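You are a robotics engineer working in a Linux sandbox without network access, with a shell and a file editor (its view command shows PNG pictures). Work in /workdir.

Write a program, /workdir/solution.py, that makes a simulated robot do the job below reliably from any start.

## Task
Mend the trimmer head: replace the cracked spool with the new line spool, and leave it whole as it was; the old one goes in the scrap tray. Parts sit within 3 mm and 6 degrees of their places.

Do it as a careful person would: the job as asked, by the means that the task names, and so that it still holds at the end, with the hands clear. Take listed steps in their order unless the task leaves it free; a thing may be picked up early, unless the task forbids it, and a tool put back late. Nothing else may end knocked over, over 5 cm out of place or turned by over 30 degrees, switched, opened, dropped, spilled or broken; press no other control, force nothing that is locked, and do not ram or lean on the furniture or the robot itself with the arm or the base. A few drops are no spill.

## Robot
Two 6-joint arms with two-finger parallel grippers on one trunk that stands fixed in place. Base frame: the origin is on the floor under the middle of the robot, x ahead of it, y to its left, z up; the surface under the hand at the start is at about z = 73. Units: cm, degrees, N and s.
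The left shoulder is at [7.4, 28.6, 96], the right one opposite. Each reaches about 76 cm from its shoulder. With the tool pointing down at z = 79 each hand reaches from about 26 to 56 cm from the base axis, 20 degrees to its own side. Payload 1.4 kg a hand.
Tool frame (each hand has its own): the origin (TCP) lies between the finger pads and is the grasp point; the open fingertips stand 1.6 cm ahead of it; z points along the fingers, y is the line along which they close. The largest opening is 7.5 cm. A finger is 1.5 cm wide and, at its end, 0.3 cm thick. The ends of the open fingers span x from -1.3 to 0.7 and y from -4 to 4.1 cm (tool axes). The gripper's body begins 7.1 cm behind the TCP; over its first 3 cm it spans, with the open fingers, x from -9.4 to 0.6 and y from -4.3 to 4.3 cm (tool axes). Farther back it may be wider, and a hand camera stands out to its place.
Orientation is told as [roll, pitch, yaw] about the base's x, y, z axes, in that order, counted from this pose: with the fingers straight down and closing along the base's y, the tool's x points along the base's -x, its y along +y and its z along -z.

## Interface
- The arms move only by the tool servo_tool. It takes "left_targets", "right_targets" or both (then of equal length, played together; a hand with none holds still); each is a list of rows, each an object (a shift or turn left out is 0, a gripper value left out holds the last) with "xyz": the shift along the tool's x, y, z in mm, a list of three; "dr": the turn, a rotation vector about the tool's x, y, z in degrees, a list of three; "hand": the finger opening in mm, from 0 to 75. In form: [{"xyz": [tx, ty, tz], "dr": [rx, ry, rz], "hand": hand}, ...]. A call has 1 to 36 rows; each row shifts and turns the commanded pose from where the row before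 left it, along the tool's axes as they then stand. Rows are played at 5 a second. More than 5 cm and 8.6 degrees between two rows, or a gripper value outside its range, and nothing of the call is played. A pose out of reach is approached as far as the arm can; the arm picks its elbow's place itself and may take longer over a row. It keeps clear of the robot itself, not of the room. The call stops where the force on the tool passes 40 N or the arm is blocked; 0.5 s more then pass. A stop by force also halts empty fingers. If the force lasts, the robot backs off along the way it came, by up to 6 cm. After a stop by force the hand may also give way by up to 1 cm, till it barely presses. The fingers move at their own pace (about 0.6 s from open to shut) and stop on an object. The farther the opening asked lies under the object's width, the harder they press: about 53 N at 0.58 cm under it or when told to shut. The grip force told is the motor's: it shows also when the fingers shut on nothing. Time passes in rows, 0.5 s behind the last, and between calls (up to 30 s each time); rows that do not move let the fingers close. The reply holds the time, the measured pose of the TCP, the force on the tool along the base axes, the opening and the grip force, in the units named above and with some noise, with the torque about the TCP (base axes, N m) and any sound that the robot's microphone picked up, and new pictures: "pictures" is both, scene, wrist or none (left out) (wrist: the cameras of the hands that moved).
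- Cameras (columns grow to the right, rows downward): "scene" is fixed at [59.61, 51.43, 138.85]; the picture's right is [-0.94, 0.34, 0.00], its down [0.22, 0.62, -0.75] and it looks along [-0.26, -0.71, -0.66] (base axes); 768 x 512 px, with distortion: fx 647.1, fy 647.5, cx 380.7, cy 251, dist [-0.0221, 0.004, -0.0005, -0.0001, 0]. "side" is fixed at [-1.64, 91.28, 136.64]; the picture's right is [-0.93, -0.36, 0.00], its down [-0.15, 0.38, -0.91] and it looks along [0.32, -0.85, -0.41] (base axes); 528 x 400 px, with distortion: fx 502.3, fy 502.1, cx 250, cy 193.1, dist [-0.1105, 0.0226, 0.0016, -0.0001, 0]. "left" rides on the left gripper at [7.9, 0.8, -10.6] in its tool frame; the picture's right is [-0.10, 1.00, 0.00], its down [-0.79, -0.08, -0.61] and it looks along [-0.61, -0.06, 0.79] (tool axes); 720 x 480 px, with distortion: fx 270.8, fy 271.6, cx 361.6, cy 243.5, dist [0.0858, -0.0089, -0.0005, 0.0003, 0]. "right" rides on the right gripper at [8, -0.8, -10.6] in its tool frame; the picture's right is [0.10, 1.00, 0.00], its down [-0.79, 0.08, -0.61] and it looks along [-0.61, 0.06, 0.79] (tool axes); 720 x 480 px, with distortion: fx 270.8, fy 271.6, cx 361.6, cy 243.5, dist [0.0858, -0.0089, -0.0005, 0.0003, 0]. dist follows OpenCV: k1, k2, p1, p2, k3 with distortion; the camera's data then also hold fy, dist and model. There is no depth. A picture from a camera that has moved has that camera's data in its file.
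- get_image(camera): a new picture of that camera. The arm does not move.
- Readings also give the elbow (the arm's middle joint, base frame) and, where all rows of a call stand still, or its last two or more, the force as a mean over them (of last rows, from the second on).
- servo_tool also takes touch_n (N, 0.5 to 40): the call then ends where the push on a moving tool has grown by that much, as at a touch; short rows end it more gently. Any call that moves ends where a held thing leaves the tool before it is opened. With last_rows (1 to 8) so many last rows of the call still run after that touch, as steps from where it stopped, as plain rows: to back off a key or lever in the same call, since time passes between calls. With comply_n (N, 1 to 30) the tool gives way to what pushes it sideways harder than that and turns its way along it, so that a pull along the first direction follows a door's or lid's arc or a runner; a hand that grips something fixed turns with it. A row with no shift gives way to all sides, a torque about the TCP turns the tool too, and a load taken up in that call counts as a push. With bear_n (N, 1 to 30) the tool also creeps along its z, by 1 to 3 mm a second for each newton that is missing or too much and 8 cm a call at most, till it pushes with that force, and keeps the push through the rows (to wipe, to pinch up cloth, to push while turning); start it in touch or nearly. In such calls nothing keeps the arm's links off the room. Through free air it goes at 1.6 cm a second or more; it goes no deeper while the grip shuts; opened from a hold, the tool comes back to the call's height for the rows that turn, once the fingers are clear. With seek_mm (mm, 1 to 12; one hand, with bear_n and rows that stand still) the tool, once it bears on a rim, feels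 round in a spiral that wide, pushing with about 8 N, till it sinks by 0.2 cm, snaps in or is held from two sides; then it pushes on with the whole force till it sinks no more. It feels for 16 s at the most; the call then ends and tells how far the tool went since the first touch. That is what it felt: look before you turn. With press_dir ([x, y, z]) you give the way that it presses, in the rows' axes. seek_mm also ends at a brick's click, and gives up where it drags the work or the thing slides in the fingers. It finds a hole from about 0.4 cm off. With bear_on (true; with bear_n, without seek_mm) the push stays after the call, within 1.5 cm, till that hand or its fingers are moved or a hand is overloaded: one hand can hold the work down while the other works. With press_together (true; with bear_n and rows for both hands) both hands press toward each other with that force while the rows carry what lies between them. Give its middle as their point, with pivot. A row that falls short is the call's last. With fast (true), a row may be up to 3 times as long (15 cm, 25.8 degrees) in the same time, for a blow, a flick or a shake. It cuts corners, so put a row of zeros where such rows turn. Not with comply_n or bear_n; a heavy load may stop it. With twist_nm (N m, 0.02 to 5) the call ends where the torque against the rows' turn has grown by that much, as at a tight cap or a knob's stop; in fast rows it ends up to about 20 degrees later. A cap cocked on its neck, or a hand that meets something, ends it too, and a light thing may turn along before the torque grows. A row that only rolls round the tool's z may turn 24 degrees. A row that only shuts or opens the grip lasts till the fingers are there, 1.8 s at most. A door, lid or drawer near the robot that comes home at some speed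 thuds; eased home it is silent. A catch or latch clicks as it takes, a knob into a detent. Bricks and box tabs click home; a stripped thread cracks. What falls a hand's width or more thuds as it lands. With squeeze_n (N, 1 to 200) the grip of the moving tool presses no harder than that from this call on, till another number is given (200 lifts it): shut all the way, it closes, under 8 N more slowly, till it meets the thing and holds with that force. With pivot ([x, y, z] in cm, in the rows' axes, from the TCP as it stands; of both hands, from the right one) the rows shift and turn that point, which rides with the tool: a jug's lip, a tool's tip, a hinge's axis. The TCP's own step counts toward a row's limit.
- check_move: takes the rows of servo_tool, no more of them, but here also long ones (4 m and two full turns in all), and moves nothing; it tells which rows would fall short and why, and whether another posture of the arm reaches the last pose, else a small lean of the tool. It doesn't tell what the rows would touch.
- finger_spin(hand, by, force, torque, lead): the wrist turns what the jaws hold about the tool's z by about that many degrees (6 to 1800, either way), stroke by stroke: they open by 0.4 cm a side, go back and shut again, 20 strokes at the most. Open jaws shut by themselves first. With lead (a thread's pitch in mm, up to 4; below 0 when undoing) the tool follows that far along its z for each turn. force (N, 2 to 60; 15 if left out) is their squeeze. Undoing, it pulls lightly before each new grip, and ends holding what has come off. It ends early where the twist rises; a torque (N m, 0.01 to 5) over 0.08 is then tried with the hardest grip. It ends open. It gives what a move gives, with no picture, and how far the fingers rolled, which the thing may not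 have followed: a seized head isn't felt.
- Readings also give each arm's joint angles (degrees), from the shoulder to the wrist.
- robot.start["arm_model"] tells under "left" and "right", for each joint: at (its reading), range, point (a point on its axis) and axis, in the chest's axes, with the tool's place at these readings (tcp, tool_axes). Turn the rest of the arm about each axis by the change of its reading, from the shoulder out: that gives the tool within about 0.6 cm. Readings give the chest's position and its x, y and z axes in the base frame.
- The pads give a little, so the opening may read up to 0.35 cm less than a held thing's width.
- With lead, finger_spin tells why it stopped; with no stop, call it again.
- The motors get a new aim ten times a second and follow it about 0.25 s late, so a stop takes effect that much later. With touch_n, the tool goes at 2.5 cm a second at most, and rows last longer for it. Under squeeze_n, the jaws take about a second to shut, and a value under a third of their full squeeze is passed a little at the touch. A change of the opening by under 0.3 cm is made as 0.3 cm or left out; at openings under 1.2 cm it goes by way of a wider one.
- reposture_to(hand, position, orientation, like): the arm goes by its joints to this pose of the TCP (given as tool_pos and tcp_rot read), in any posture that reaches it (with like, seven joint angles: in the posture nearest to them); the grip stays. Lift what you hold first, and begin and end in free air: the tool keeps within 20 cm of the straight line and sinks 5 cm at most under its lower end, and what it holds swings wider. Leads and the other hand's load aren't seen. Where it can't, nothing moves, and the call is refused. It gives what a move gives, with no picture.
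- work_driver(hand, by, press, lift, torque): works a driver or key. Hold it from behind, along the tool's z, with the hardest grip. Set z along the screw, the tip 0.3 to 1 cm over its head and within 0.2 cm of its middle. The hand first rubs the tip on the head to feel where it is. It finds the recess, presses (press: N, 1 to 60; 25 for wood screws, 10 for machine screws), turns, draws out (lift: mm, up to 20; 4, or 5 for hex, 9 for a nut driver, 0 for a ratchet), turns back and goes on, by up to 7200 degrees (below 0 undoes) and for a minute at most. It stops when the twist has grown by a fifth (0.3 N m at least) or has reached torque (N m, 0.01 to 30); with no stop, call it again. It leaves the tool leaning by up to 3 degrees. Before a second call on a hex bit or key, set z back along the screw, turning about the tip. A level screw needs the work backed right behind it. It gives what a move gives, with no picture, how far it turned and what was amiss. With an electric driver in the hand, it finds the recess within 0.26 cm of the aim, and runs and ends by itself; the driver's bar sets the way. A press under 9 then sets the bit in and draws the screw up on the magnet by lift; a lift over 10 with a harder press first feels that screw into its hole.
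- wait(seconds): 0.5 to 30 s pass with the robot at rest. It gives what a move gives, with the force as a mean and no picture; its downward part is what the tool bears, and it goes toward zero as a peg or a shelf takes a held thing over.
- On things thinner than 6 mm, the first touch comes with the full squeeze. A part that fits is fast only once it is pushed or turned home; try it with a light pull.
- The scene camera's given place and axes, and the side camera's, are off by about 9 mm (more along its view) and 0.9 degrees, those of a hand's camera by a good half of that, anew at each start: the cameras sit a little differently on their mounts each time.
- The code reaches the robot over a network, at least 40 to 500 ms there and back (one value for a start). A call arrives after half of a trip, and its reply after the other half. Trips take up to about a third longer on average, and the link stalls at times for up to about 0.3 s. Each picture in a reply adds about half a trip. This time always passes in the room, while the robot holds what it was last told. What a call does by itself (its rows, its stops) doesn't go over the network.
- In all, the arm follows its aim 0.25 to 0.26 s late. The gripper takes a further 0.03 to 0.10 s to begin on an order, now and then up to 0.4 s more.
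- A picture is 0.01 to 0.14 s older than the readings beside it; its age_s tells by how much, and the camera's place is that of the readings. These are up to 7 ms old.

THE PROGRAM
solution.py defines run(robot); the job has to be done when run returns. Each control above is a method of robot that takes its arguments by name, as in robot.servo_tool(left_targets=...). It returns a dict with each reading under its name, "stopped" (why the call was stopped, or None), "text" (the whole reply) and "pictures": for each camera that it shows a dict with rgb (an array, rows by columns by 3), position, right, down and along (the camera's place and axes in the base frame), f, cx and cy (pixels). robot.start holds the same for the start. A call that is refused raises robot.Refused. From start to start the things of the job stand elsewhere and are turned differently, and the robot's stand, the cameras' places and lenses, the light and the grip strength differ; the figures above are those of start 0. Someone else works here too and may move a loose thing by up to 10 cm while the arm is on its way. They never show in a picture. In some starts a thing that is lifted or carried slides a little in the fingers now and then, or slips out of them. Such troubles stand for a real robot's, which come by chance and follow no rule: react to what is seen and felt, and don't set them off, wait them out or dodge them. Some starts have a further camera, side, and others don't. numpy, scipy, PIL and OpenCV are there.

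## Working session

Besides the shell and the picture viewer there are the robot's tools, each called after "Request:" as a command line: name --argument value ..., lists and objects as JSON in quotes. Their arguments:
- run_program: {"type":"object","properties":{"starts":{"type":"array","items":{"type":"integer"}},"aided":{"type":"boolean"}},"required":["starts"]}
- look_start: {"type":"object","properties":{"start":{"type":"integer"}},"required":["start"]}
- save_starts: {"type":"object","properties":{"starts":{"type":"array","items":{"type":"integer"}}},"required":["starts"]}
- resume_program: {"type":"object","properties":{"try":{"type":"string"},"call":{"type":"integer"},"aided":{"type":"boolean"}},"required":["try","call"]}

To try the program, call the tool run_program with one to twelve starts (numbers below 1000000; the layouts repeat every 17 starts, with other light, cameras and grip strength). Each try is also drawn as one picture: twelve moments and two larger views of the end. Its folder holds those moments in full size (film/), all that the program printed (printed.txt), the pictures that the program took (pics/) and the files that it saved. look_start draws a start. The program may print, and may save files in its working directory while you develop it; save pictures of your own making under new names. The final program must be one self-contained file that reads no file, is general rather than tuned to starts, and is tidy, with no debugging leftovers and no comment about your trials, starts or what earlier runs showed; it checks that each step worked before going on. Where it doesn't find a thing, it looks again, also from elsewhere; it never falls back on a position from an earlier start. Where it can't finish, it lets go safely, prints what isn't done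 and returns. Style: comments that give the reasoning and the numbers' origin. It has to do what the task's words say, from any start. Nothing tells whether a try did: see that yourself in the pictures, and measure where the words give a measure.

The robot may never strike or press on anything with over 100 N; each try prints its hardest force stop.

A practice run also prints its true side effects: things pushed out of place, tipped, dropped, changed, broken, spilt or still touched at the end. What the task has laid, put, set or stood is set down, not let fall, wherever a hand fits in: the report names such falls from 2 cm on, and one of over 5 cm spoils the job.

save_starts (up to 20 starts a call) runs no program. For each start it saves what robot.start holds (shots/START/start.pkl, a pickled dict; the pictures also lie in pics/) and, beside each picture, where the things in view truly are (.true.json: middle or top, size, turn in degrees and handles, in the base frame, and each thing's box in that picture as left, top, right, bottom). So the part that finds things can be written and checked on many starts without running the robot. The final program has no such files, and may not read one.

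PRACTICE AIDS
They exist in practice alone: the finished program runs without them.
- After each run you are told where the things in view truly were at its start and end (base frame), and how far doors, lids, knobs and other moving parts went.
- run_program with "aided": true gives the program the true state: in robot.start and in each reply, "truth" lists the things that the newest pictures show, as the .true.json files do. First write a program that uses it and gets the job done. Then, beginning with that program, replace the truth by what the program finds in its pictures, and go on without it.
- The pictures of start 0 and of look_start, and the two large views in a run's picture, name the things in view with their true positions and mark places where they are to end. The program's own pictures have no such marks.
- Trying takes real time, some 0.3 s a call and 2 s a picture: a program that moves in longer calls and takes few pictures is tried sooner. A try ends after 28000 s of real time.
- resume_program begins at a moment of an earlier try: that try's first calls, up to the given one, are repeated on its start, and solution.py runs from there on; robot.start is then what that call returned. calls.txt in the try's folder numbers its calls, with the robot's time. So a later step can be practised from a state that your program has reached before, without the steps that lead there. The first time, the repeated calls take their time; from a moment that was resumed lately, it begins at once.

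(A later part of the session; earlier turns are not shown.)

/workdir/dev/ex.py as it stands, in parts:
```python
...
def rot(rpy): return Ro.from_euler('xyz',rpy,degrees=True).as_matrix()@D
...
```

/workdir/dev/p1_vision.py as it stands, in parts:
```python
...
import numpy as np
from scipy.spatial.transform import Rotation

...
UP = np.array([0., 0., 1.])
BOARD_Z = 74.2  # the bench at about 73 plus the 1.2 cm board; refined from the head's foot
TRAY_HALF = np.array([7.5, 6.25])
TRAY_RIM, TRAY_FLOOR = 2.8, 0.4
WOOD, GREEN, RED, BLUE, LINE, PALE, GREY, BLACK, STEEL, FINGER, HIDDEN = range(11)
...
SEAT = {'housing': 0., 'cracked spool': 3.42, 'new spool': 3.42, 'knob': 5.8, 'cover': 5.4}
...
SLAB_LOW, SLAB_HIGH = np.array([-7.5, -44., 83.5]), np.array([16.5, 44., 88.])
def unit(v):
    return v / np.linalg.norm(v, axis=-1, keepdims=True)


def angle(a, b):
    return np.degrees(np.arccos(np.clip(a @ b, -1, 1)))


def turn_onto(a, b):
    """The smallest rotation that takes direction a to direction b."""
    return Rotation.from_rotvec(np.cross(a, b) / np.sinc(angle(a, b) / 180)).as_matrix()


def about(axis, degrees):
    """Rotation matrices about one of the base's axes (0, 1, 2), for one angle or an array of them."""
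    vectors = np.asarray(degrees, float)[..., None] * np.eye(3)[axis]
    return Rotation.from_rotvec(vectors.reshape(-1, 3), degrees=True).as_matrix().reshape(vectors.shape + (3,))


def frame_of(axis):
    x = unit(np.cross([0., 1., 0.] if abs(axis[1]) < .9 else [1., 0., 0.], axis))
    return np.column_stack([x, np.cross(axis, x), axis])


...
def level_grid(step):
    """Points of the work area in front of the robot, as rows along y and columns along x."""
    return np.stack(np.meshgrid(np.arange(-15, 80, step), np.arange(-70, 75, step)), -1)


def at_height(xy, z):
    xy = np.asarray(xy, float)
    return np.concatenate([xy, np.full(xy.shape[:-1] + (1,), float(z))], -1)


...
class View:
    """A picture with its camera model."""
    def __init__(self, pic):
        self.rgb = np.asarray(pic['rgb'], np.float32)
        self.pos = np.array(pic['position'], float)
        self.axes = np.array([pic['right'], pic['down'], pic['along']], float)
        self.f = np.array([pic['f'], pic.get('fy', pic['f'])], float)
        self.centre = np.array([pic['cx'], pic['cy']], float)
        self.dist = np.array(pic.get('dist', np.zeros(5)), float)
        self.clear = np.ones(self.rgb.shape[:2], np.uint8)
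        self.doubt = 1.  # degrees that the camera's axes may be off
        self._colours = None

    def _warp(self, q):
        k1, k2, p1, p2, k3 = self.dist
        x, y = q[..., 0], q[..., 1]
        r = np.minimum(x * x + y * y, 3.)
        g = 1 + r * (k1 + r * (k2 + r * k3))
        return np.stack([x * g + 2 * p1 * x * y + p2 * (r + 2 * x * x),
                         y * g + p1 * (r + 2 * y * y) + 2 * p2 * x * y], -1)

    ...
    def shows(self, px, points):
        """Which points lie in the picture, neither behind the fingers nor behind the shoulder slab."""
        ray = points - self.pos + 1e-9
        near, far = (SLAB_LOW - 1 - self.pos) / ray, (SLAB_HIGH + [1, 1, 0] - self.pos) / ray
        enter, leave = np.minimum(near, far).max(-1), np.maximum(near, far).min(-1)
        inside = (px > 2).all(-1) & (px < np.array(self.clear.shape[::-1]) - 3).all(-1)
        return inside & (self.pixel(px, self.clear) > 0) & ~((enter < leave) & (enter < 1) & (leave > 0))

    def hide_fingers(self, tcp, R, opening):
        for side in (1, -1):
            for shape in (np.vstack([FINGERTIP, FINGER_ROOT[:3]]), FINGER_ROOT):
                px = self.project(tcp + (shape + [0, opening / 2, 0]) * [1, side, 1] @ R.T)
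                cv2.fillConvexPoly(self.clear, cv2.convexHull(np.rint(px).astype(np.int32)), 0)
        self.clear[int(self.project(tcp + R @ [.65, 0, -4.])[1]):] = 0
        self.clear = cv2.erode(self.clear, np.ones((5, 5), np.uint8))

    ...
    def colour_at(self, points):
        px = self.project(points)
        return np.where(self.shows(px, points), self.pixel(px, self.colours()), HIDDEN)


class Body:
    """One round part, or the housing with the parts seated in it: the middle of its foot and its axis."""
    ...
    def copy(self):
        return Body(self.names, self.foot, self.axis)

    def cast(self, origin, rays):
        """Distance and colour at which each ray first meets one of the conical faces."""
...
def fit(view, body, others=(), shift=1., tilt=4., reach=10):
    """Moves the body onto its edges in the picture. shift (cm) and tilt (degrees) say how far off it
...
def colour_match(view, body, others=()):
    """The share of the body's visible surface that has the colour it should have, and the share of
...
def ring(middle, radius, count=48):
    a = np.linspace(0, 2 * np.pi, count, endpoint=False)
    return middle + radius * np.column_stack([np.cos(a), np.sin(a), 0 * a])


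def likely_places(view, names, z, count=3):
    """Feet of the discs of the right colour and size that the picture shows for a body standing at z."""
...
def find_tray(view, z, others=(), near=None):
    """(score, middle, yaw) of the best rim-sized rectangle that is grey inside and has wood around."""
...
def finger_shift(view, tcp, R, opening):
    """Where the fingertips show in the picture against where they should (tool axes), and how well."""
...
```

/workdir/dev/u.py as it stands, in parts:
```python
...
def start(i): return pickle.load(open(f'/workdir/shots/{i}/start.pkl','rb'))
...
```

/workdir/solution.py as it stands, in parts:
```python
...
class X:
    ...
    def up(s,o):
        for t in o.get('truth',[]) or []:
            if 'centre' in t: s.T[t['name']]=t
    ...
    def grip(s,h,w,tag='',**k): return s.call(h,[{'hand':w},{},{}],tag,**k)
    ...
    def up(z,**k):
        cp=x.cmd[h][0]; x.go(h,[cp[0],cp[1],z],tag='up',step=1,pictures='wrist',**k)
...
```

```bash
cd /workdir; cut -c1-200 runs/011_start2/printed.txt | head -40; cat runs/011_start2/calls.txt | sed -n '74,84p'
```

```text
s [ 36.36 -27.89  87.94] [-0.4, 0.5, -0.2] F [-2.5, -0.2, 0.2] op 5.4 0.0 
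s [ 36.43 -27.84  78.54] [-0.4, 0.3, -0.1] F [0.3, -0.4, 0.4] op 5.4 0.0 
g [ 36.39 -27.82  78.5 ] [-0.2, 0.6, 0.3] F [3.1, 0.5, 2.3] op 3.12 25.4 
up [ 36.36 -27.83  82.74] [-0.1, 0.6, 0.3] F [-1.5, 0.0, -0.6] op 0.39 0.2 stopped in row 5 (right hand): the held thing left the tool; the commanded pose is now the measured one
    ['stopped in row 5 (right hand): the held thing left the tool; the commanded pose is now the measured one']
m [36.82 -4.37 82.74] [0.2, 0.4, 0.6] F [-3.9, -2.2, 0.6] op 0.0 30.2 
m [36.71 -4.26 81.8 ] [0.3, 0.6, 0.5] F [5.2, 2.0, 10.2] op 0.0 30.3 
   T ('new line spool', [36.4, -27.7, 76.2], 0, [74.2, 78.3])
cen [36.76  4.4  81.57] [-8.2, 0.9, 3.6] F [1.9, 0.8, -1.7] op 0.0 29.8 stopped in row 7 (right hand): the force on the tool passed its limit at 40 N (the readings are from after the stop); the comman
    ['right hand out of reach, approached as far as the arm can: row 6 (row 6: joint 4 at its end (1 is at the shoulder); short by 2.0 cm and 0.0 degrees)', 'stops so far: 1, the hardest at 40 N', 'st
   T ('new line spool', [36.4, -27.7, 76.2], 0, [74.2, 78.3])
cen [39.15  8.01 82.66] [-1.3, -5.7, 3.9] F [-11.7, -15.1, 21.4] op 0.0 30.4 
    ['right hand out of reach, approached as far as the arm can: row 1 (row 1: joint 4 at its end (1 is at the shoulder); short by 1.6 cm and 0.0 degrees)', 'stops so far: 1, the hardest at 40 N']
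   T ('new line spool', [36.4, -27.7, 76.2], 0, [74.2, 78.3])
cen [38.44  7.43 81.7 ] [-3.3, -4.2, 4.7] F [-11.2, -14.4, 8.0] op 0.0 30.2 
    ['right hand out of reach, approached as far as the arm can: row 1 (row 1: joint 4 at its end (1 is at the shoulder); short by 2.3 cm and 0.0 degrees)', 'stops so far: 1, the hardest at 40 N']
ins [38.6   7.25 81.82] [-3.6, -4.6, 4.9] F [-3.8, -5.0, 0.4] op 0.0 29.7 stopped in row 2 (right hand): the force on the tool changed by as much as was asked; the commanded pose now lies on the row's
    ['stops so far: 1, the hardest at 40 N', "stopped in row 2 (right hand): the force on the tool changed by as much as was asked; the commanded pose now lies on the row's line, as far along as the t
   T ('new line spool', [36.4, -27.7, 76.2], 0, [74.2, 78.3])
o [39.35  7.04 81.89] [-4.3, -6.2, 5.4] F [4.6, 0.0, 6.7] op 5.46 0.1 
    ['stops so far: 1, the hardest at 40 N']
   T ('new line spool', [36.4, -27.7, 76.2], 0, [74.2, 78.3])
up [40.89  8.77 82.85] [0.8, -8.9, 4.5] F [0.8, -0.8, -3.9] op 5.46 0.1 
    ['right hand out of reach, approached as far as the arm can: row 3 (row 3: joint 4 at its end (1 is at the shoulder); short by 0.6 cm and 1.0 degrees)', 'stops so far: 1, the hardest at 40 N']
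k [ 47.61 -36.81  85.96] [-2.7, -3.0, 2.8] F [-4.2, 1.1, -0.5] op 7.26 0.1 
    ['stops so far: 1, the hardest at 40 N']
k [ 48.1  -37.15  75.65] [-2.7, -2.6, 2.8] F [-2.0, 2.1, 12.2] op 7.23 0.2 
    ['stops so far: 1, the hardest at 40 N']
g [ 48.24 -37.42  75.63] [-3.4, -2.6, 3.2] F [-0.1, -1.3, 11.4] op 0.0 3.5 
    ['stops so far: 1, the hardest at 40 N']
up [ 47.49 -36.93  84.75] [-2.6, -2.3, 3.4] F [0.2, -0.8, -1.5] op 0.0 2.9 
    ['stops so far: 1, the hardest at 40 N']
m [37.23 -4.41 83.08] [-1.8, -2.6, 3.4] F [-3.3, -3.5, -0.4] op 0.0 2.9 
    ['stops so far: 1, the hardest at 40 N']
m [37.22 -4.48 81.57] [-2.3, -2.6, 3.2] F [-1.2, -0.6, 0.9] op 0.0 2.8 
    ['stops so far: 1, the hardest at 40 N']
   T ('bump knob', [44.5, -37.4, 76.0], 0, [74.2, 77.8])
cen [32.8   9.4  80.79] [-3.8, -2.5, 3.6] F [-3.1, -4.9, 1.4] op 0.0 2.3 
    ['right hand out of reach, approached as far as the arm can: row 6 (row 6: the arm would meet the other arm; short by 2.4 cm and 0.0 degrees)', 'stops so far: 1, the hardest at 40 N']
   T ('bump knob', [44.5, -37.4, 76.0], 0, [74.2, 77.8])
74 120.8 s servo_tool
75 122.6 s servo_tool
76 122.7 s get_image
77 125.6 s servo_tool
78 128.2 s servo_tool
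79 130.4 s servo_tool
80 132.3 s servo_tool
81 134.6 s servo_tool
82 135.8 s servo_tool
83 135.9 s get_image
84 137.8 s servo_tool
```

```bash
cd /workdir/dev; python - <<'EOF'
import pickle,numpy as np
from ex import rot
from u import start
np.set_printoptions(precision=3,suppress=True,linewidth=170)
L=pickle.load(open('/workdir/runs/007_start2/log.pkl','rb'))
M=[];A=[]
for t,o in L:
    if 'right' in o['pictures']:
        p=o['pictures']['right'];R=rot(o['right_tcp_rot'])
        M.append((np.array(p['position'])-o['right_tool_pos'])@R);A.append((np.array([p['right'],p['down'],p['along']])@R).ravel())
print(np.mean(M,0),np.std(M,0),np.std(A,0)); print({k:v for k,v in p.items() if k!='rgb'})
print(np.ptp([start(i)['chest position'] for i in range(17)],axis=0),np.ptp([start(i)['arm_model']['left']['point'][0] for i in range(17)],axis=0))
print(start(0)['arm_model']['left']['range'])
L=pickle.load(open('/workdir/runs/011_start2/log.pkl','rb'))
for t,o in L[1:12]:
    if o['stopped'] or 'reach' in o['text']: print(t,o['stopped'],[k for k in o if not k.startswith(('left_','right_'))], {k:o[k] for k in o if 'reach' in k})
L=pickle.load(open('/workdir/runs/003_start2/log.pkl','rb'))
print([o['heard'] for t,o in L if 'heard' in o])
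EOF
```

```text
Traceback (most recent call last):
  File "<stdin>", line 9, in <module>
KeyError: 'right_tcp_rot'
```

```bash
cd /workdir/dev; python - <<'EOF'
import pickle,numpy as np
from ex import rot
from u import start
np.set_printoptions(precision=3,suppress=True,linewidth=170)
L=pickle.load(open('/workdir/runs/007_start2/log.pkl','rb'))
M=[];A=[]
for t,o in L:
    if 'right_tcp_rot' in o: last=o
    else: ks=list(o)
    if 'right' in o['pictures']:
        p=o['pictures']['right'];R=rot(last['right_tcp_rot'])
        M.append((np.array(p['position'])-last['right_tool_pos'])@R);A.append((np.array([p['right'],p['down'],p['along']])@R).ravel()); print(t,M[-1],p.get('age_s'))
print(ks,np.std(A,0)); print({k:v for k,v in p.items() if k!='rgb'})
print(np.ptp([start(i)['chest position'] for i in range(17)],axis=0),np.ptp([start(i)['arm_model']['left']['point'][0] for i in range(17)],axis=0))
print(start(0)['arm_model']['left']['range'])
L=pickle.load(open('/workdir/runs/011_start2/log.pkl','rb'))
for t,o in L[1:12]:
    if o['stopped'] or 'reach' in o['text']: print(t,o['stopped'],[k for k in o if not k.startswith(('left_','right_'))], {k:o[k] for k in o if 'reach' in k})
L=pickle.load(open('/workdir/runs/003_start2/log.pkl','rb'))
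print([o['heard'] for t,o in L if 'heard' in o])
EOF
```

```text
up [  8.007  -0.826 -10.578] 0.098
c [  8.004  -0.889 -10.586] 0.098
c [  7.972  -0.868 -10.601] 0.114
c [  7.993  -0.867 -10.621] 0.097
ins [  7.982  -0.862 -10.616] 0.106
o [  7.982  -0.871 -10.615] 0.104
up [  8.004  -0.887 -10.571] 0.125
up [  7.996  -0.846 -10.604] 0.119
c [  7.999  -0.855 -10.601] 0.108
c [  7.994  -0.842 -10.597] 0.114
c [  7.974  -0.833 -10.587] 0.108
ins [  7.996  -0.848 -10.596] 0.127
o [  8.013  -0.856 -10.627] 0.101
up [  7.981  -0.855 -10.629] 0.12
up [  7.987  -0.851 -10.617] 0.099
c [  7.992  -0.85  -10.623] 0.118
c [  8.003  -0.856 -10.604] 0.108
c [  7.991  -0.88  -10.644] 0.105
ins [  7.983  -0.861 -10.629] 0.122
push [  7.984  -0.871 -10.565] 0.121
o [  7.987  -0.852 -10.625] 0.118
up [  8.011  -0.852 -10.596] 0.103
['stopped', 'text', 'taken', 'truth', 'pictures'] [0.001 0.    0.001 0.    0.001 0.    0.    0.001 0.   ]
{'position': array([28.82, -4.62, 99.18]), 'right': array([-0.097,  0.995, -0.006]), 'down': array([0.787, 0.081, 0.611]), 'along': array([ 0.609,  0.055, -0.791]), 'f': 270.8, 'cx': 361.6, 'cy': 243.5, 'fy': 271.6, 'dist': array([ 0.086, -0.009, -0.001,  0.   ,  0.   ]), 'model': 'radial', 'age_s': 0.103}
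[0.02 0.03 0.05] [0. 0. 0.]
[[-148.0, 173.0], [-88.0, 118.0], [0.0, 0.0], [2.0, 175.0], [-88.0, 88.0], [2.0, 178.0], [-118.0, 118.0]]
up stopped in row 5 (right hand): the held thing left the tool; the commanded pose is now the measured one ['stopped', 'text', 'clock', "right joints allow a turn about the tool's z of", 'chest position', 'chest axes', 'stopped in row 5 (right hand)', 'truth', 'pictures'] {}
cen stopped in row 7 (right hand): the force on the tool passed its limit at 40 N (the readings are from after the stop); the commanded pose is now the measured one ['stopped', 'text', 'clock', 'right hand out of reach, approached as far as the arm can', "right joints allow a turn about the tool's z of", 'chest position', 'chest axes', 'stops so far', 'stopped in row 7 (right hand)', 'truth', 'pictures'] {'right hand out of reach, approached as far as the arm can': 'row 6 (row 6: joint 4 at its end (1 is at the shoulder); short by 2.0 cm and 0.0 degrees)'}
cen None ['stopped', 'text', 'clock', 'right hand out of reach, approached as far as the arm can', "right joints allow a turn about the tool's z of", 'chest position', 'chest axes', 'stops so far', 'truth', 'pictures'] {'right hand out of reach, approached as far as the arm can': 'row 1 (row 1: joint 4 at its end (1 is at the shoulder); short by 1.6 cm and 0.0 degrees)'}
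['pop']
```

```bash
cd /workdir/dev; cat > p2_hand.py <<'EOF'


# ---------------------------------------------------------------- one arm

DOWN = np.diag([-1., 1., -1.])
WRIST = np.array([-4.3, 0., -16.65])
SHOULDER, UPPER_ARM, FOREARM, LAST_LINK = (2., 96.), 26.4, 25.2, 7.4
MOST_BEND, MOST_TWIST = 102., 95.

PAD = 1.
# Per part: height of the grip over its foot, its width there, and the opening to come in with.
GRIPS = {'cover': (2.18, 5.72, 7.5), 'knob': (1.6, 4.75, 7.2),
         'new spool': (3.22, 3.13, 5.6), 'cracked spool': (3.22, 3.13, 5.6)}


class Setback(Exception):
    """A step did not go as planned; the job goes on from what a new look shows."""


class Hand:
    """One arm with its gripper and camera."""

    def __init__(self, robot, side):
        self.robot, self.side = robot, side
        self.base = np.array(robot.start['arm_model'][side]['point'][0][:2])
        self.level = np.eye(3)
        self.floor = BOARD_Z
        self.mount, self.mount_score = np.zeros(3), 0.
        self.held = None
        self.gripped_as = None
        self.resting = False
        self.read(robot.start)

    def read(self, reply):
        self.tcp = np.array(reply[self.side + '_tool_pos'], float)
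        self.reading = Rotation.from_euler('xyz', reply[self.side + '_tcp_rot'], degrees=True).as_matrix() @ DOWN
        self.opening = reply[self.side + '_opening']
        self.force = np.array(reply[self.side + '_contact_force'], float)

    def bearing(self, point):
        return np.degrees(np.arctan2(point[..., 1] - self.base[1], point[..., 0] - self.base[0]))

    def around(self, bearing, radius, z):
        return at_height(self.base, z) + radius * about(2, bearing)[:, 0]

    def correction(self, tcp):
        turn = about(2, self.bearing(tcp))
        return turn @ self.level @ turn.T

    @property
    def R(self):
        return self.correction(self.tcp) @ self.reading

    def twist(self, tcp, R):
        return (np.degrees(np.arctan2(-R[..., 0, 1], R[..., 1, 1])) - self.bearing(tcp) + 180) % 360 - 180

    def reaches(self, tcp, R, spare):
        """Whether the arm would get to these poses even if they lay spare cm farther out."""
        wrist = tcp + R @ WRIST
        out = wrist[..., :2] - self.base
        pitch = np.arctan2((R[..., :2, 2] * unit(out)).sum(-1), -R[..., 2, 2])
        r = np.linalg.norm(out, axis=-1) + spare - SHOULDER[0] - LAST_LINK * np.sin(pitch)
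        z = wrist[..., 2] - SHOULDER[1] + LAST_LINK * np.cos(pitch)
        d = np.hypot(r, z)
        forearm = np.arctan2(r, z) + np.arccos(np.clip((d * d + FOREARM ** 2 - UPPER_ARM ** 2) / (2 * d * FOREARM), -1, 1))
        return ((d > 15) & (d < UPPER_ARM + FOREARM) & (180 - np.degrees(pitch + forearm) < MOST_BEND)
                & (np.abs(self.twist(wrist, R)) < MOST_TWIST))

    def outline(self, opening):
        """Corners of the fingers, the gripper's body and the camera (tool axes)."""
        w = opening / 2
        half = np.array([(0, w + .3, 1.3), (.6, w + 1, -1.5), (-3.4, w + .5, -1.5), (.6, w + 3.3, -5), (-5, w + 2, -5),
                         (-9.4, 4.3, -6.5), (-9.4, 0, -6.5), (6, 2.5, -8.8), (10, 2.5, -8.8), (10, 2.5, -12.5)])
        return np.vstack([half, half * [1, -1, 1]])

    def hold(self, body):
        self.held = Body(body.names, (body.foot - self.tcp) @ self.R, body.axis @ self.R)

    def carried(self):
        return Body(self.held.names, self.tcp + self.R @ self.held.foot, self.R @ self.held.axis)

    def view(self, pic=None):
        """A picture of the hand's camera, its pose mended by what is known of the hand's errors."""
        view = View(pic or self.robot.get_image(camera=self.side)['pictures'][self.side])
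        if self.opening > 7 and self.mount_score < .75:
            shift, score = finger_shift(view, self.tcp, self.reading, self.opening)
            if score > self.mount_score:
                self.mount, self.mount_score = shift, score
        view.pos -= self.reading @ self.mount
        view.swing(self.correction(self.tcp), self.tcp)
        view.hide_fingers(self.tcp, self.R, self.opening)
        view.hand = self
        return view

    def level_by(self, view, body):
        """Takes a body that stands upright as the plumb line for the hand and for this picture."""
        swing, turn = turn_onto(body.axis, UP), about(2, self.bearing(self.tcp))
        self.level = turn.T @ swing @ turn @ self.level
        view.swing(swing, self.tcp)
        body.foot, body.axis = self.tcp + swing @ (body.foot - self.tcp), UP

    def play(self, rows, **options):
        """Plays rows. True if they ended at the touch that was asked for."""
        reply = self.robot.servo_tool(**{self.side + '_targets': rows}, **options)
        self.read(reply)
        self.resting = False
        stopped = reply['stopped'] or ''
        if self.held and ('left the tool' in stopped or self.opening < GRIPS[self.held.names[0]][1] - .6):
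            raise Slip(self)
        if stopped and not ('touch_n' in options and 'as much as was asked' in stopped):
            raise Setback(stopped)
        return bool(stopped)

    def follow(self, poses, step=3., **options):
        rows, tcp, R = [], self.tcp, self.reading
        for goal, levelled in poses:
            turn = Rotation.from_matrix(R.T @ self.correction(goal).T @ levelled).as_rotvec(degrees=True)
            n = int(max(np.linalg.norm(goal - tcp) / step, np.linalg.norm(turn) / 6)) + 1
            for _ in range(n):
                rows.append({'xyz': (10 * (goal - tcp) @ R / n).tolist(), 'dr': (turn / n).tolist()})
                R = R @ Rotation.from_rotvec(turn / n, degrees=True).as_matrix()
            tcp = goal
        rows.append({})
        for i in range(0, len(rows), 36):
            if self.play(rows[i:i + 36], **options):
                return True
        return False

    def move(self, tcp, R=None, step=2.):
        self.follow([(tcp, self.R if R is None else R)], step)
        if np.linalg.norm(self.tcp - tcp) > 3:
            raise Setback(f'the {self.side} hand fell short of its aim')

    def shift(self, dz, step=.25, **options):
        """Straight up or down with no correction sideways, so that a guided part is not forced."""
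        n = min(int(abs(dz) / step) + 1, 36)
        return self.play([{'xyz': (10 * dz * self.reading[2] / n).tolist()}] * n, **options)

    def lower(self, depth, force=6):
        """Down by depth at most. True if something bears the hand or its load."""
        return self.shift(-depth, touch_n=force)

    def close(self, squeeze):
        self.play([{'hand': 0}] + [{}] * 3, squeeze_n=squeeze)

    def open(self, width):
        self.held = None
        if abs(self.opening - width) > .3:
            self.play([{'hand': 10 * width}, {}])

    def arc(self, tcp, R, bulge):
        """Poses on the way to (tcp, R) round the arm's own axis, which keeps them all in reach."""
        ends = np.array([(self.bearing(p), np.linalg.norm(p[:2] - self.base), p[2]) for p in (self.tcp, tcp)])
        turns = Rotation.from_matrix(about(2, -ends[:, 0]) @ np.array([self.R, R]))
        s = np.linspace(0, 1, int(np.linalg.norm(tcp - self.tcp) / 2.4) + 2)
        way = ends[0] + s[:, None] * (ends[1] - ends[0])
        way[:, 1] += bulge * np.sin(np.pi * s)
        return np.array([self.around(*p) for p in way]), about(2, way[:, 0]) @ Slerp([0, 1], turns)(s).as_matrix()


class Slip(Setback):
    def __init__(self, hand):
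        self.part, hand.held = hand.carried(), None
        super().__init__(f'the {self.part.names[0]} slipped from the fingers')
EOF
cat > p3_job.py <<'EOF'


# ---------------------------------------------------------------- the job

AS_FOUND = ['housing', 'cracked spool', 'knob', 'cover']
MENDED = ['housing', 'new spool', 'knob', 'cover']
ENTRY = {'new spool': 3.5, 'knob': 2.3, 'cover': 3.4}
YAWS, LEANS = np.arange(-120, 121, 10), np.arange(-20, 31, 5)
POSES = (about(2, YAWS) @ about(1, -LEANS)[:, None] @ DOWN).reshape(-1, 3, 3)
OUT_OF_REACH = 1000.
MAP = level_grid(1.)


class Tray:
    radius, height = 9.2, TRAY_RIM

    def __init__(self, xy, yaw, z):
        self.foot, self.axes = at_height(xy, z), about(2, yaw)

    def holds(self, body):
        inside = np.abs((body.foot - self.foot) @ self.axes)[:2] < TRAY_HALF - body.radius + 1
        return inside.all() and angle(body.axis, UP) < 10


class Job:
    def __init__(self, robot):
        self.robot = robot
        self.hands = [Hand(robot, 'left'), Hand(robot, 'right')]
        self.things = {}
        self.tray = None
        self.wood = np.zeros(MAP.shape[:2], bool)
        self.turned = {'cover': 0., 'knob': 0.}
        self.astray = None
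        self.scrapped = self.latched = False
        self.squeeze = 30

    @property
    def head(self):
        return self.things['housing']

    def place_of(self, name):
        """The part as a body of its own, whether it lies loose or sits in the head."""
        return self.things.get(name) or Body([name], self.head.foot + SEAT[name] * UP)

    # ------------------------------------------------------------ finding things

    def around(self, view, name=None):
        """All known bodies but the named one: they may hide it or show behind it."""
        bodies = [body for key, body in self.things.items() if key != name]
        return bodies + ([view.hand.carried()] if view.hand and view.hand.held else [])

    def detect(self, view, name, tilt=3.):
        """The thing as this picture shows it, or None. It is tried where it was, then everywhere."""
        known, others = self.things.get(name), self.around(view, name)
        names = known.names if known else AS_FOUND if name == 'housing' else [name]
        z = view.hand.floor if view.hand else BOARD_Z

        def guesses():
            if known:
                yield known.copy()
            yield from (Body(names, foot) for foot in likely_places(view, names, z))

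        best, best_score = None, 0.
        for body in guesses():
            if view.hand:
                edges = fit(view, body, others, shift=2., tilt=tilt, reach=12)
            else:
                edges = fit(view, body, others, shift=(3, 3, .3), tilt=1., reach=6)
            colours, in_view = colour_match(view, body, others)
            trace('detect', view=view, body=body, others=others, edges=edges, colours=colours, in_view=in_view)
            if edges > .45 and colours > .6 and in_view > .15 and edges + colours > best_score:
                best, best_score = body, edges + colours
            if best_score > 1.5:
                break
        return best

    def sight(self, view, name):
        """Notes where a picture shows a thing that stands upright. False if it doesn't show it."""
        body = self.detect(view, name)
        if body is None or angle(body.axis, UP) > 9:
            return False
        if view.hand:
            view.hand.level_by(view, body)
            view.hand.floor = body.foot[2]
        self.things[name] = Body(body.names, body.foot)
        if view.hand:
            self.chart(view)
        return True

    def chart(self, view):
        """Notes where the board is bare, as far as a levelled picture shows it."""
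        ground = at_height(MAP, view.hand.floor)
        seen = view.colour_at(ground)
        shown = (seen != HIDDEN) & (np.linalg.norm(ground - view.pos, axis=-1) < 2 * (view.pos[2] - view.hand.floor))
        for body in self.around(view):
            shown[shown] = np.isinf(body.cast(view.pos, unit(ground[shown] - view.pos))[0])
        self.wood[shown] = seen[shown] == WOOD

    def fixed_views(self):
        for camera in ('scene', 'side'):
            if camera in self.robot.start['pictures']:
                yield View(self.robot.get_image(camera=camera)['pictures'][camera])

    def outlooks(self):
        """Pictures from ever more places, for a thing that is not where it was thought to be."""
        yield from self.fixed_views()
        for hand in [h for h in self.hands if h.held] or self.hands:
            for bearing in np.sign(hand.base[1]) * np.array([-50, -20, 10, 40]):
                self.travel(hand, hand.around(bearing, 32, 97), about(2, bearing) @ about(1, -10) @ DOWN)
                yield hand.view()
        yield from self.fixed_views()

    def search(self, name):
        print(f'looking for the {name} elsewhere')
        if not any(self.sight(view, name) for view in self.outlooks()):
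            raise GiveUp(f'the {name} was not found')

    def sight_tray(self, view, least=.5):
        z = view.hand.floor if view.hand else BOARD_Z
        score, xy, yaw = find_tray(view, z, self.around(view))
        trace('tray', view=view, score=score, xy=xy, yaw=yaw)
        if score > least:
            self.tray = Tray(xy, yaw, z)
        return score > least

    def search_tray(self):
        print('looking for the tray elsewhere')
        if not any(self.sight_tray(view) for view in self.outlooks()):
            raise GiveUp('the scrap tray was not found')

    def survey(self):
        pictures = self.robot.start['pictures']
        views = [hand.view(pictures.get(hand.side)) for hand in self.hands]
        views += [View(pictures[camera]) for camera in ('scene', 'side') if camera in pictures]
        for name in ('housing', 'new spool'):
            if not any(self.sight(view, name) for view in views):
                self.search(name)
        found = [find_tray(view, BOARD_Z, self.around(view)) for view in views]
        score, xy, yaw = max(found, key=lambda f: sum(g[0] for g in found if np.linalg.norm(f[1] - g[1]) < 7) + f[0])
        self.tray = Tray(xy, yaw, BOARD_Z)
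        self.look_round()

    def look_round(self):
        """A look at the head from high up, which shows the bare board on both sides of it."""
        hand = min(self.hands, key=lambda h: np.linalg.norm(self.head.foot[:2] - h.base))
        bearing, radius = hand.bearing(self.head.foot), np.linalg.norm(self.head.foot[:2] - hand.base)
        self.travel(hand, hand.around(bearing, np.clip(radius - 6, 22, 40), 97), about(2, bearing) @ about(1, -12) @ DOWN)
        if not self.sight(hand.view(), 'housing'):
            self.search('housing')

    def check_load(self, hand):
        """A new picture, and from it how the part lies in the fingers now."""
        view = hand.view()
        others = list(self.things.values())
        best = None
        for shift, tilt, reach in ((.3, 3., 6), (1., 10., 16)):
            body = hand.carried()
            edges = fit(view, body, others, shift, tilt, reach)
            trace('held', view=view, body=body, others=others, edges=edges)
            if best is None or edges > best[0]:
                best = edges, body
            if edges > .65:
                break
        if best[0] > .35:
            hand.hold(best[1])
        return view

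    # ------------------------------------------------------------ planning

    def headroom(self, points, skip=()):
        """How far each point would have to rise to pass 1.5 cm over the things and the slab."""
        xy = points[..., :2]
        top = np.where(((xy > SLAB_LOW[:2] - 2) & (xy < SLAB_HIGH[:2] + 2)).all(-1), SLAB_HIGH[2], 0.)
        for name, body in {**self.things, 'tray': self.tray}.items():
            if body and name not in skip:
                near = np.linalg.norm(xy - body.foot[:2], axis=-1) < body.radius + 2
                top = np.maximum(top, near * (body.foot[2] + body.height))
        return top + 1.5 - points[..., 2]

    def effort(self, hand, name, feet, poses, skip=()):
        """The cost of holding the part at each of these feet (rows) in each of these poses (columns)."""
        height, _, opening = GRIPS[name]
        tcp = feet[:, None] + height * UP - PAD * poses[:, :, 2]
        high = at_height(tcp[..., :2], BOARD_Z + 15.5)
        cost = (np.degrees(np.arccos(-poses[:, 2, 2].clip(-1, 1))) / 12) ** 2 + (hand.twist(tcp, poses) / 45) ** 2
        cost += 2. * ~hand.reaches(high, poses, 4.)
        cost += OUT_OF_REACH * ~(hand.reaches(tcp, poses, 1.5) & hand.reaches(high, poses, 1.5))
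        corners = tcp[:, :, None] + hand.outline(opening) @ poses.transpose(0, 2, 1)
        return cost + 5 * self.headroom(corners, (name, *skip)).max(-1).clip(0)

    def spots(self, name):
        """Bare places on the board for this part, and a cost for the cramped and the far ones."""
        radius = Body([name], UP).radius
        bare = cv2.morphologyEx(self.wood.astype(np.uint8), cv2.MORPH_CLOSE, np.ones((2, 2)))
        _, patches = cv2.connectedComponents(bare)
        from_head = np.linalg.norm(MAP - self.head.foot[:2], axis=-1)
        bare &= np.isin(patches, patches[from_head < 12])
        gap = cv2.distanceTransform(bare, cv2.DIST_L2, 5) - radius
        for body in (*self.things.values(), self.tray):
            gap = np.minimum(gap, np.linalg.norm(MAP - body.foot[:2], axis=-1) - body.radius - radius)
        gap = np.minimum(gap, np.linalg.norm(MAP - MAP.clip(SLAB_LOW[:2], SLAB_HIGH[:2]), axis=-1) - radius - 2)
        free = (gap > 2)[::2, ::2]
        cost = (5 - gap).clip(0) ** 2 / 2 + from_head / 15
        return at_height(MAP[::2, ::2][free], self.head.foot[2]), cost[::2, ::2][free]

    def places(self, name, goal):
        """Where the part may go next: (kind, feet, cost). For the head or the tray, the board is a
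        halfway house at the cost of the rest of the way, by whichever hand."""
        feet, cost = self.spots(name)
        if goal == 'board':
            return [('board', feet, cost)]
        if goal == 'housing':
            aims, aim_cost = (self.head.foot + SEAT[name] * UP)[None], np.zeros(1)
        else:
            offsets = np.array([(x, y, TRAY_FLOOR) for x in (-1.5, 0, 1.5) for y in (-.5, 0, .5)])
            aims = self.tray.foot + offsets @ self.tray.axes.T
            slab = np.linalg.norm(aims[:, :2] - aims[:, :2].clip(SLAB_LOW[:2], SLAB_HIGH[:2]), axis=1)
            aim_cost = (offsets[:, :2] != 0).sum(1) + 3 * (8 - slab).clip(0)
        shape = -1, len(LEANS), len(YAWS)
        onward = [(self.effort(hand, name, feet, POSES).reshape(shape).min(2)
                   + (self.effort(hand, name, aims, POSES, [goal]) + aim_cost[:, None]).reshape(shape).min((0, 2))).min(1)
                  for hand in self.hands]
        return [(goal, aims, aim_cost), ('board', feet, cost + 4 + np.min(onward, 0))]

    def turn_cost(self, name, turn):
        return np.abs(self.turned[name] + turn) / 8 if name in self.turned else np.abs(turn) / 200

    def choose_grip(self, name, goal):
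        """The hand and its orientation for taking the part up. The lean has to suit both ends of the way."""
        part, places = self.place_of(name), self.places(name, goal) if goal else []
        poses = turn_onto(UP, part.axis) @ POSES
        skip = [] if name in self.things and part.foot[2] < self.head.foot[2] + 2 else ['housing']
        options = []
        for hand in self.hands:
            cost = self.effort(hand, name, part.foot[None], poses, skip).reshape(len(LEANS), -1) + hand.resting
            if places:
                there = np.vstack([self.effort(hand, name, feet, POSES, [kind]) + extra[:, None]
                                   for kind, feet, extra in places]).min(0, initial=OUT_OF_REACH)
                cost += (there.reshape(len(LEANS), 1, -1) + self.turn_cost(name, YAWS - YAWS[:, None])).min(2)
            options.append((cost.min(), hand, POSES[cost.argmin()]))
        cost, hand, R = min(options, key=lambda option: option[0])
        trace('grip', name=name, hand=hand, R=R, cost=cost)
        if cost >= OUT_OF_REACH:
            raise GiveUp(f'no hand reaches the {name} and a place for it')
        return hand, R

    def choose_place(self, hand, goal):
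        """Kind of place, foot and turn about the vertical for the part in this hand."""
        name, options = hand.held.names[0], []
        for kind, feet, extra in self.places(name, goal):
            if len(feet):
                cost = self.effort(hand, name, feet, self.upright(hand, YAWS), [kind])
                cost += extra[:, None] + self.turn_cost(name, YAWS)
                i, k = np.unravel_index(cost.argmin(), cost.shape)
                options.append((cost[i, k], kind, feet[i], YAWS[k]))
        best = min(options, key=lambda option: option[0], default=[OUT_OF_REACH])
        trace('place', best=best, job=self)
        if best[0] >= OUT_OF_REACH:
            raise GiveUp(f'there is no place in reach for the {name}')
        return best[1:]

    def upright(self, hand, turn):
        """The hand's orientation that holds its load upright, turned by so much since the grip."""
        return about(2, turn) @ turn_onto(hand.gripped_as @ hand.held.axis, UP) @ hand.gripped_as

    # ------------------------------------------------------------ moving

    def rest(self, hand):
        if not hand.resting:
            bearing = 40 * np.sign(hand.base[1])
            self.fly(hand, hand.around(bearing, 25, 99), about(2, bearing) @ about(1, -5) @ DOWN)
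            hand.resting = True

    def travel(self, hand, tcp, R):
        self.rest(self.hands[hand is self.hands[0]])
        self.fly(hand, tcp, R)

    def fly(self, hand, tcp, R):
        """Up, over and down, no higher than the things under the way make necessary."""
        corners = hand.outline(hand.opening)
        if hand.held:
            corners = np.vstack([corners, hand.held.foot + ring(0, hand.held.radius, 8) @ frame_of(hand.held.axis).T])
        ways = []
        for bulge in (0, 6):
            points, poses = hand.arc(tcp, R, bulge)
            swept = points[:, None] + corners @ poses.transpose(0, 2, 1)
            rise = np.maximum(self.headroom(swept), hand.floor + 5.6 - swept[..., 2]).max(1)
            points[:, 2] = np.maximum(points[:, 2], (points[:, 2] + rise).max())
            ways.append((points[:, 2].mean() + bulge / 5 + 5 * (~hand.reaches(points, poses, .5)).any(), points, poses))
        _, points, poses = min(ways, key=lambda way: way[0])
        if points[0, 2] > hand.tcp[2] + .3:
            hand.move(points[0])
        hand.follow(zip(points[1:], poses[1:]))
        if np.linalg.norm(hand.tcp - points[-1]) > 3:
            raise Setback(f'the {hand.side} hand fell short of its aim')

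    def grip_pose(self, name, R):
        part = self.place_of(name)
        R = turn_onto(UP, part.axis) @ R
        return part.foot + GRIPS[name][0] * part.axis - PAD * R[:, 2], R

    def approach(self, name, goal):
        """Brings the open fingers of the better hand round the part, by three looks on the way in."""
        key = name if name in self.things else 'housing'
        hand, R = self.choose_grip(name, goal)
        tcp, tilted = self.grip_pose(name, R)
        self.travel(hand, tcp - (6 if key == 'housing' else 10) * tilted[:, 2], tilted)
        hand.open(GRIPS[name][2])
        for height in (3., 2.):
            was = self.things[key].foot
            self.refind(hand, key)
            if np.linalg.norm((self.things[key].foot - was)[:2]) > (5 if height == 3 else 1):
                raise Setback(f'the {key} is not where it was')
            tcp, tilted = self.grip_pose(name, R)
            if height == 3:
                hand.move(at_height(tcp[:2], hand.tcp[2] - 1), tilted)
            hand.move(tcp + height * UP, tilted, step=1.)
        hand.move(tcp + UP, tilted, step=.5)
        trace('near', hand=hand, tcp=tcp)
        if hand.lower(hand.tcp[2] - tcp[2], force=8) and hand.tcp[2] > tcp[2] + .5:
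            raise Setback(f'the fingers met something on the way down to the {name}')
        return hand

    def refind(self, hand, name):
        if not self.sight(hand.view(), name):
            self.withdraw(hand)
            self.search(name)
            raise Setback(f'the {name} was not under the hand')

    def withdraw(self, hand):
        """Straight up till the fingertips, or the load, are clear of everything near them."""
        tip = hand.carried().foot if hand.held else hand.tcp + 1.6 * hand.R[:, 2]
        rise = max(self.headroom(ring(tip, 4, 8)).max(), hand.floor + 8 - tip[2])
        if rise > .5:
            hand.shift(min(rise, 3), step=.4)
        if rise > 3:
            hand.shift(rise - 3, step=1.5)

    def pick(self, name, goal):
        hand = self.approach(name, goal)
        part = self.place_of(name)
        hand.close(self.squeeze)
        trace('closed', hand=hand, name=name)
        if abs(hand.opening - GRIPS[name][1]) > .4:
            raise Setback(f'the fingers shut to {hand.opening} cm, which is not the width of the {name}')
        hand.hold(part)
        # The pads have drawn the part to their middle and set its wall along them.
        hand.held.foot[1] = hand.held.axis[1] = 0
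        hand.held.axis = unit(hand.held.axis)
        hand.gripped_as = hand.R
        if not self.things.pop(name, None):
            self.things['housing'] = Body(self.head.names[:-1], self.head.foot)
        self.astray = None
        self.withdraw(hand)
        self.chart(self.check_load(hand))
        return hand

    def let_go(self, hand, turn):
        """Opens on a part that is borne, rises and returns where the part was left."""
        part = hand.carried()
        name = part.names[0]
        self.things[name] = Body([name], part.foot)
        if name in self.turned:
            self.turned[name] += turn
        hand.open(GRIPS[name][2])
        self.withdraw(hand)
        return name

    def carry(self, hand, foot, turn):
        R = self.upright(hand, turn)
        self.travel(hand, foot - R @ hand.held.foot, R)
        return self.check_load(hand)

    def bring_foot(self, hand, foot, turn, step=1.):
        R = self.upright(hand, turn)
        hand.move(foot - R @ hand.held.foot, R, step)

    def set_down(self, hand, foot, turn):
        self.bring_foot(hand, at_height(foot[:2], hand.carried().foot[2] - .5), turn)
        self.bring_foot(hand, foot + 4.5 * UP, turn)
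        borne = hand.lower(hand.carried().foot[2] - foot[2] + 2.5)
        if borne and hand.carried().foot[2] > foot[2] + 1:
            borne = hand.lower(hand.carried().foot[2] - foot[2] + 2.5, force=12)
        trace('down', hand=hand, foot=foot, borne=borne)
        if not borne or hand.carried().foot[2] > foot[2] + 1.6:
            self.wood[np.linalg.norm(MAP - foot[:2], axis=-1) < 3] = False
            raise Setback(f'the {hand.held.names[0]} did not come to rest at the height of its place')
        return self.let_go(hand, turn)

    def park(self, hand, foot, turn):
        foot = at_height(foot[:2], hand.floor)
        self.carry(hand, foot + 6 * UP, turn)
        name = self.set_down(hand, foot, turn)
        if not self.sight(hand.view(), name):
            self.astray = name
            raise Setback(f'the {name} does not show upright where it was set down')

    def scrap(self, hand):
        """Looks at the tray from beside it, as the spool would hide it from above, and sets the spool in."""
        _, foot, turn = self.choose_place(hand, 'tray')
        radius = np.linalg.norm(foot[:2] - hand.base)
        aside = np.degrees(12 / radius) * np.sign(hand.bearing(hand.tcp) - hand.bearing(foot))
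        view = self.carry(hand, hand.around(hand.bearing(foot) + aside, radius - 2, hand.floor + 9), turn + aside)
        if not self.sight_tray(view):
            self.search_tray()
            raise Setback('the tray was not beside the hand')
        kind, foot, turn = self.choose_place(hand, 'tray')
        if kind == 'board':
            return self.park(hand, foot, turn)
        self.carry(hand, foot + 6 * UP, turn)
        name = self.set_down(hand, foot, turn)
        view = hand.view()
        self.sight(view, name)
        self.sight_tray(view, .35)
        self.scrapped = self.tray.holds(self.things[name])

    def insert(self, hand, turn):
        """Lines the part up with the housing, both seen in the same pictures, and lowers it in."""
        name = hand.held.names[0]
        view = self.carry(hand, self.head.foot + (self.head.height + 1.5) * UP, turn)
        for looks in range(6):
            was = self.head.foot
            if not self.sight(view, 'housing'):
                self.withdraw(hand)
                self.search('housing')
                raise Setback('the head was not under the hand')
            if np.linalg.norm((self.head.foot - was)[:2]) > (5 if looks == 0 else 1):
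                raise Setback('the head is not where it was')
            part, seat = hand.carried(), self.head.foot + SEAT[name] * UP
            off = np.linalg.norm((part.foot - seat)[:2])
            trace('align', hand=hand, part=part, seat=seat)
            if looks and off < .3 and angle(part.axis, UP) < 1.5:
                break
            self.bring_foot(hand, at_height(seat[:2], part.foot[2] if off > 1.5 else seat[2] + ENTRY[name] + .8), turn)
            view = self.check_load(hand)
        for height in (.4, 0.):
            self.bring_foot(hand, seat + (ENTRY[name] + height) * UP, turn, step=.2)
        trace('entry', hand=hand, seat=seat)
        hand.lower(ENTRY[name] + 1.2)
        if hand.carried().foot[2] > seat[2] + .4:
            hand.lower(hand.carried().foot[2] - seat[2] + 1.2, force=10)
        self.check_load(hand)
        trace('seat', hand=hand, seat=seat)
        if hand.carried().foot[2] > seat[2] + .5:
            raise Setback(f'the {name} stopped short of its seat')
        self.let_go(hand, turn)
        self.astray = name
        self.settle(hand)

    def settle(self, hand):
        """Finds out how the part that was let go, or has slipped, has come to rest."""
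        name = self.astray
        view = hand.view()
        self.sight(view, 'housing') if False else None
        body = self.detect(view, name)
        seat = self.head.foot + SEAT[name] * UP
        trace('settle', body=body, seat=seat)
        if body and np.linalg.norm(body.foot - seat) < .6:
            del self.things[name]
            self.things['housing'] = Body(self.head.names + [name], self.head.foot)
        elif not self.sight(view, name):
            self.search(name)
        self.astray = None

    def latch(self):
        """Presses the cover home with the open fingertips on its shoulder, and tries it with a light pull."""
        hand = self.approach('cover', None)
        z = hand.tcp[2]
        for force in (18, 28):
            hand.lower(4, force)
            trace('pressed', hand=hand)
            hand.shift(z + .3 - hand.tcp[2])
            hand.close(10)
            before = hand.tcp[2], hand.force[2]
            hand.shift(.7)
            rise, pull = hand.tcp[2] - before[0], before[1] - hand.force[2]
            trace('pull', rise=rise, pull=pull)
            self.latched = rise < .4 and pull > 3
            hand.shift(-.7)
            hand.open(7.5)
            if self.latched:
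                break
        hand.lower(4, 18)
        self.withdraw(hand)
        self.latched = True

    # ------------------------------------------------------------ the order of things

    def transfer(self, name, goal):
        hand = next((h for h in self.hands if h.held), None) or self.pick(name, goal)
        kind, foot, turn = self.choose_place(hand, goal)
        if kind == 'housing':
            self.insert(hand, turn)
        elif kind == 'tray':
            self.scrap(hand)
        else:
            self.park(hand, foot, turn)

    def next_step(self):
        """Does what the state of things calls for. False once nothing is left to do."""
        stack = self.head.names
        held = [hand.held.names[0] for hand in self.hands if hand.held]
        if stack != MENDED[:len(stack)]:
            name = stack[-1]
        elif not self.scrapped:
            name = 'cracked spool'
        elif stack != MENDED:
            name = MENDED[len(stack)]
        elif not self.latched:
            self.latch()
            return True
        else:
            return False
        name = held[0] if held else name
        due = self.scrapped and stack + [name] == MENDED[:len(stack) + 1]
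        self.transfer(name, 'tray' if name == 'cracked spool' else 'housing' if due else 'board')
        return True

    def recover(self, setback):
        hand = min(self.hands, key=lambda h: h.resting)
        if isinstance(setback, Slip):
            self.astray = setback.part.names[0]
            self.things[self.astray] = Body([self.astray], at_height(setback.part.foot[:2], hand.floor))
        if not hand.held:
            hand.open(7.5)
        self.withdraw(hand)
        if self.astray:
            self.settle(hand)

    def mend(self):
        self.survey()
        setbacks = []
        while len(setbacks) < 15:
            try:
                if not self.next_step():
                    break
            except Setback as setback:
                print(setback)
                setbacks.append(setback)
                self.recover(setback)
        for hand in self.hands:
            self.rest(hand)


class GiveUp(Exception):
    """The job cannot be finished."""


def run(robot):
    Job(robot).mend()
EOF
python - <<'EOF'
s=open('p1_vision.py').read()
s=s.replace("from scipy.spatial.transform import Rotation","from scipy.spatial.transform import Rotation, Slerp")
s=s.replace("        self.doubt = 1.  # degrees that the camera's axes may be off\n","        self.hand = None\n")
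s=s.replace("    def _warp(self, q):","""    def swing(self, turn, pivot):
        self.pos, self.axes = pivot + turn @ (self.pos - pivot), self.axes @ turn.T

    def _warp(self, q):""")
open('p1_vision.py','w').write(s)
EOF
cat > dbg.py <<'EOF'


# ======== practice wrapper (not part of the final program)
import pickle, traceback, time
np.set_printoptions(precision=2, suppress=True, linewidth=200)
TN = {'housing': 'trimmer head', 'cover': 'head cover', 'knob': 'bump knob', 'new spool': 'new line spool', 'cracked spool': 'cracked spool'}
LOG = []; TRUTH = {}; LINES = []; CLOCK = [0]; NCALL = [0]; _print = print
def print(*a):
    LINES.append(f'{NCALL[0]:3d} {CLOCK[0]:5.0f} ## ' + ' '.join(map(str, a))); _print(NCALL[0], *a)
def say(*a): LINES.append(f'{NCALL[0]:3d} {CLOCK[0]:5.0f} ' + ' '.join(str(round(float(x), 2)) if isinstance(x, (float, np.floating)) else str(x) for x in a))
def true_of(n):
    t = TRUTH.get(TN[n])
    return '' if not t else f"T{t['centre'][:2]} z{t['foot_top_z'][0]} t{t['tilt']}"
def pack(b): return (b.names, b.foot.copy(), b.axis.copy())
def packv(v):
    if not hasattr(v, 'id'):
        v.id = len(LOG); LOG.append(('pic', cv2.imencode('.png', v.rgb[..., ::-1].astype('uint8'))[1], v.clear.astype(bool).tobytes() and np.packbits(v.clear), dict(TRUTH), NCALL[0]))
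    return dict(id=v.id, pos=v.pos.copy(), axes=v.axes.copy(), f=v.f, centre=v.centre, dist=v.dist, hand=v.hand and (v.hand.side, v.hand.tcp.copy(), v.hand.R, v.hand.opening, v.hand.floor))
def trace(tag, **k):
    if tag in ('detect', 'held'):
        b = k['body']; v = k['view']
        LOG.append((tag, packv(v), pack(b), [pack(o) for o in k['others']], k['edges'], k.get('colours'), k.get('in_view')))
        say(tag, f'#{len(LOG)-1}', v.hand.side if v.hand else 'fixed', b.names[0], len(b.names), b.foot, 'tilt', angle(b.axis, UP), 'e', k['edges'], 'c', k.get('colours', ''), 'v', k.get('in_view', ''), true_of(b.names[0]))
    elif tag == 'tray':
        LOG.append((tag, packv(k['view']), k['score'], k['xy'], k['yaw'], [pack(o) for o in k.get('others', [])])); t = TRUTH.get('scrap tray')
        say(tag, f'#{len(LOG)-1}', k['score'], k['xy'], k['yaw'], t and (t['centre'], t['yaw']))
    elif tag == 'grip': say(tag, k['name'], k['hand'].side, Rotation.from_matrix(k['R'] @ DOWN).as_euler('xyz', degrees=True), k['cost'])
    elif tag == 'place': say(tag, *k['best']); LOG.append(('wood', np.packbits(k['job'].wood), k['best']))
    elif tag == 'near': say(tag, k['hand'].tcp - k['tcp'], 'F', k['hand'].force)
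    elif tag == 'closed': say(tag, k['name'], k['hand'].tcp, k['hand'].opening, 'F', k['hand'].force)
    elif tag == 'down': say(tag, k['hand'].carried().foot - k['foot'], k['borne'], 'F', k['hand'].force)
    elif tag == 'align':
        n = k['part'].names[0]; a, b = TRUTH.get(TN[n]), TRUTH.get('trimmer head')
        say(tag, k['part'].foot - k['seat'], angle(k['part'].axis, UP), *(('true', np.subtract(a['centre'], b['centre']) + [0, 0, 3.2 - SEAT[n] - k['part'].height / 2], a['tilt']) if a and b else ()))
    elif tag in ('entry', 'seat'): say(tag, k['hand'].carried().foot - k['seat'], angle(k['hand'].carried().axis, UP), 'F', k['hand'].force)
    elif tag == 'pressed': say(tag, k['hand'].tcp, k['hand'].force)
    else: say(tag, *[x for n, v in k.items() for x in (n, pack(v) if isinstance(v, Body) else v)])
class Proxy:
    def __init__(s, r): s.r = r; s.start = r.start; s.Refused = r.Refused; s.note(r.start)
    def note(s, o):
        for t in o.get('truth') or []:
            if 'centre' in t: TRUTH[t['name']] = t
        CLOCK[0] = o.get('clock', CLOCK[0])
    def __getattr__(s, name):
        def call(**k):
            o = getattr(s.r, name)(**k); NCALL[0] += 1; s.note(o)
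            if name != 'get_image':
                h = 'left' if 'left_targets' in k else 'right'
                LOG.append(('call', NCALL[0], k, {a: b for a, b in o.items() if a not in ('pictures', 'truth', 'text')}))
                if o.get('heard') or 'out of reach' in o['text'] or (o['stopped'] and 'as much' not in o['stopped']):
                    say('!!', o.get('heard'), (o['stopped'] or '')[:90], [v for a, v in o.items() if 'out of reach' in a], o[h + '_tool_pos'])
            return o
        return call
_run = run
def run(robot):
    try: _run(Proxy(robot))
    except Exception: print(traceback.format_exc()[-900:])
    finally:
        open('trace.txt', 'w').write('\n'.join(LINES) + '\n'); pickle.dump(LOG, open('log.pkl', 'wb'))
EOF
cat > build.sh <<'EOF'
cd /workdir/dev; cat p1_vision.py p2_hand.py p3_job.py dbg.py > ../solution.py; python -m py_compile ../solution.py && rm -rf ../__pycache__
EOF
sh build.sh
```

```text
(no output)
```

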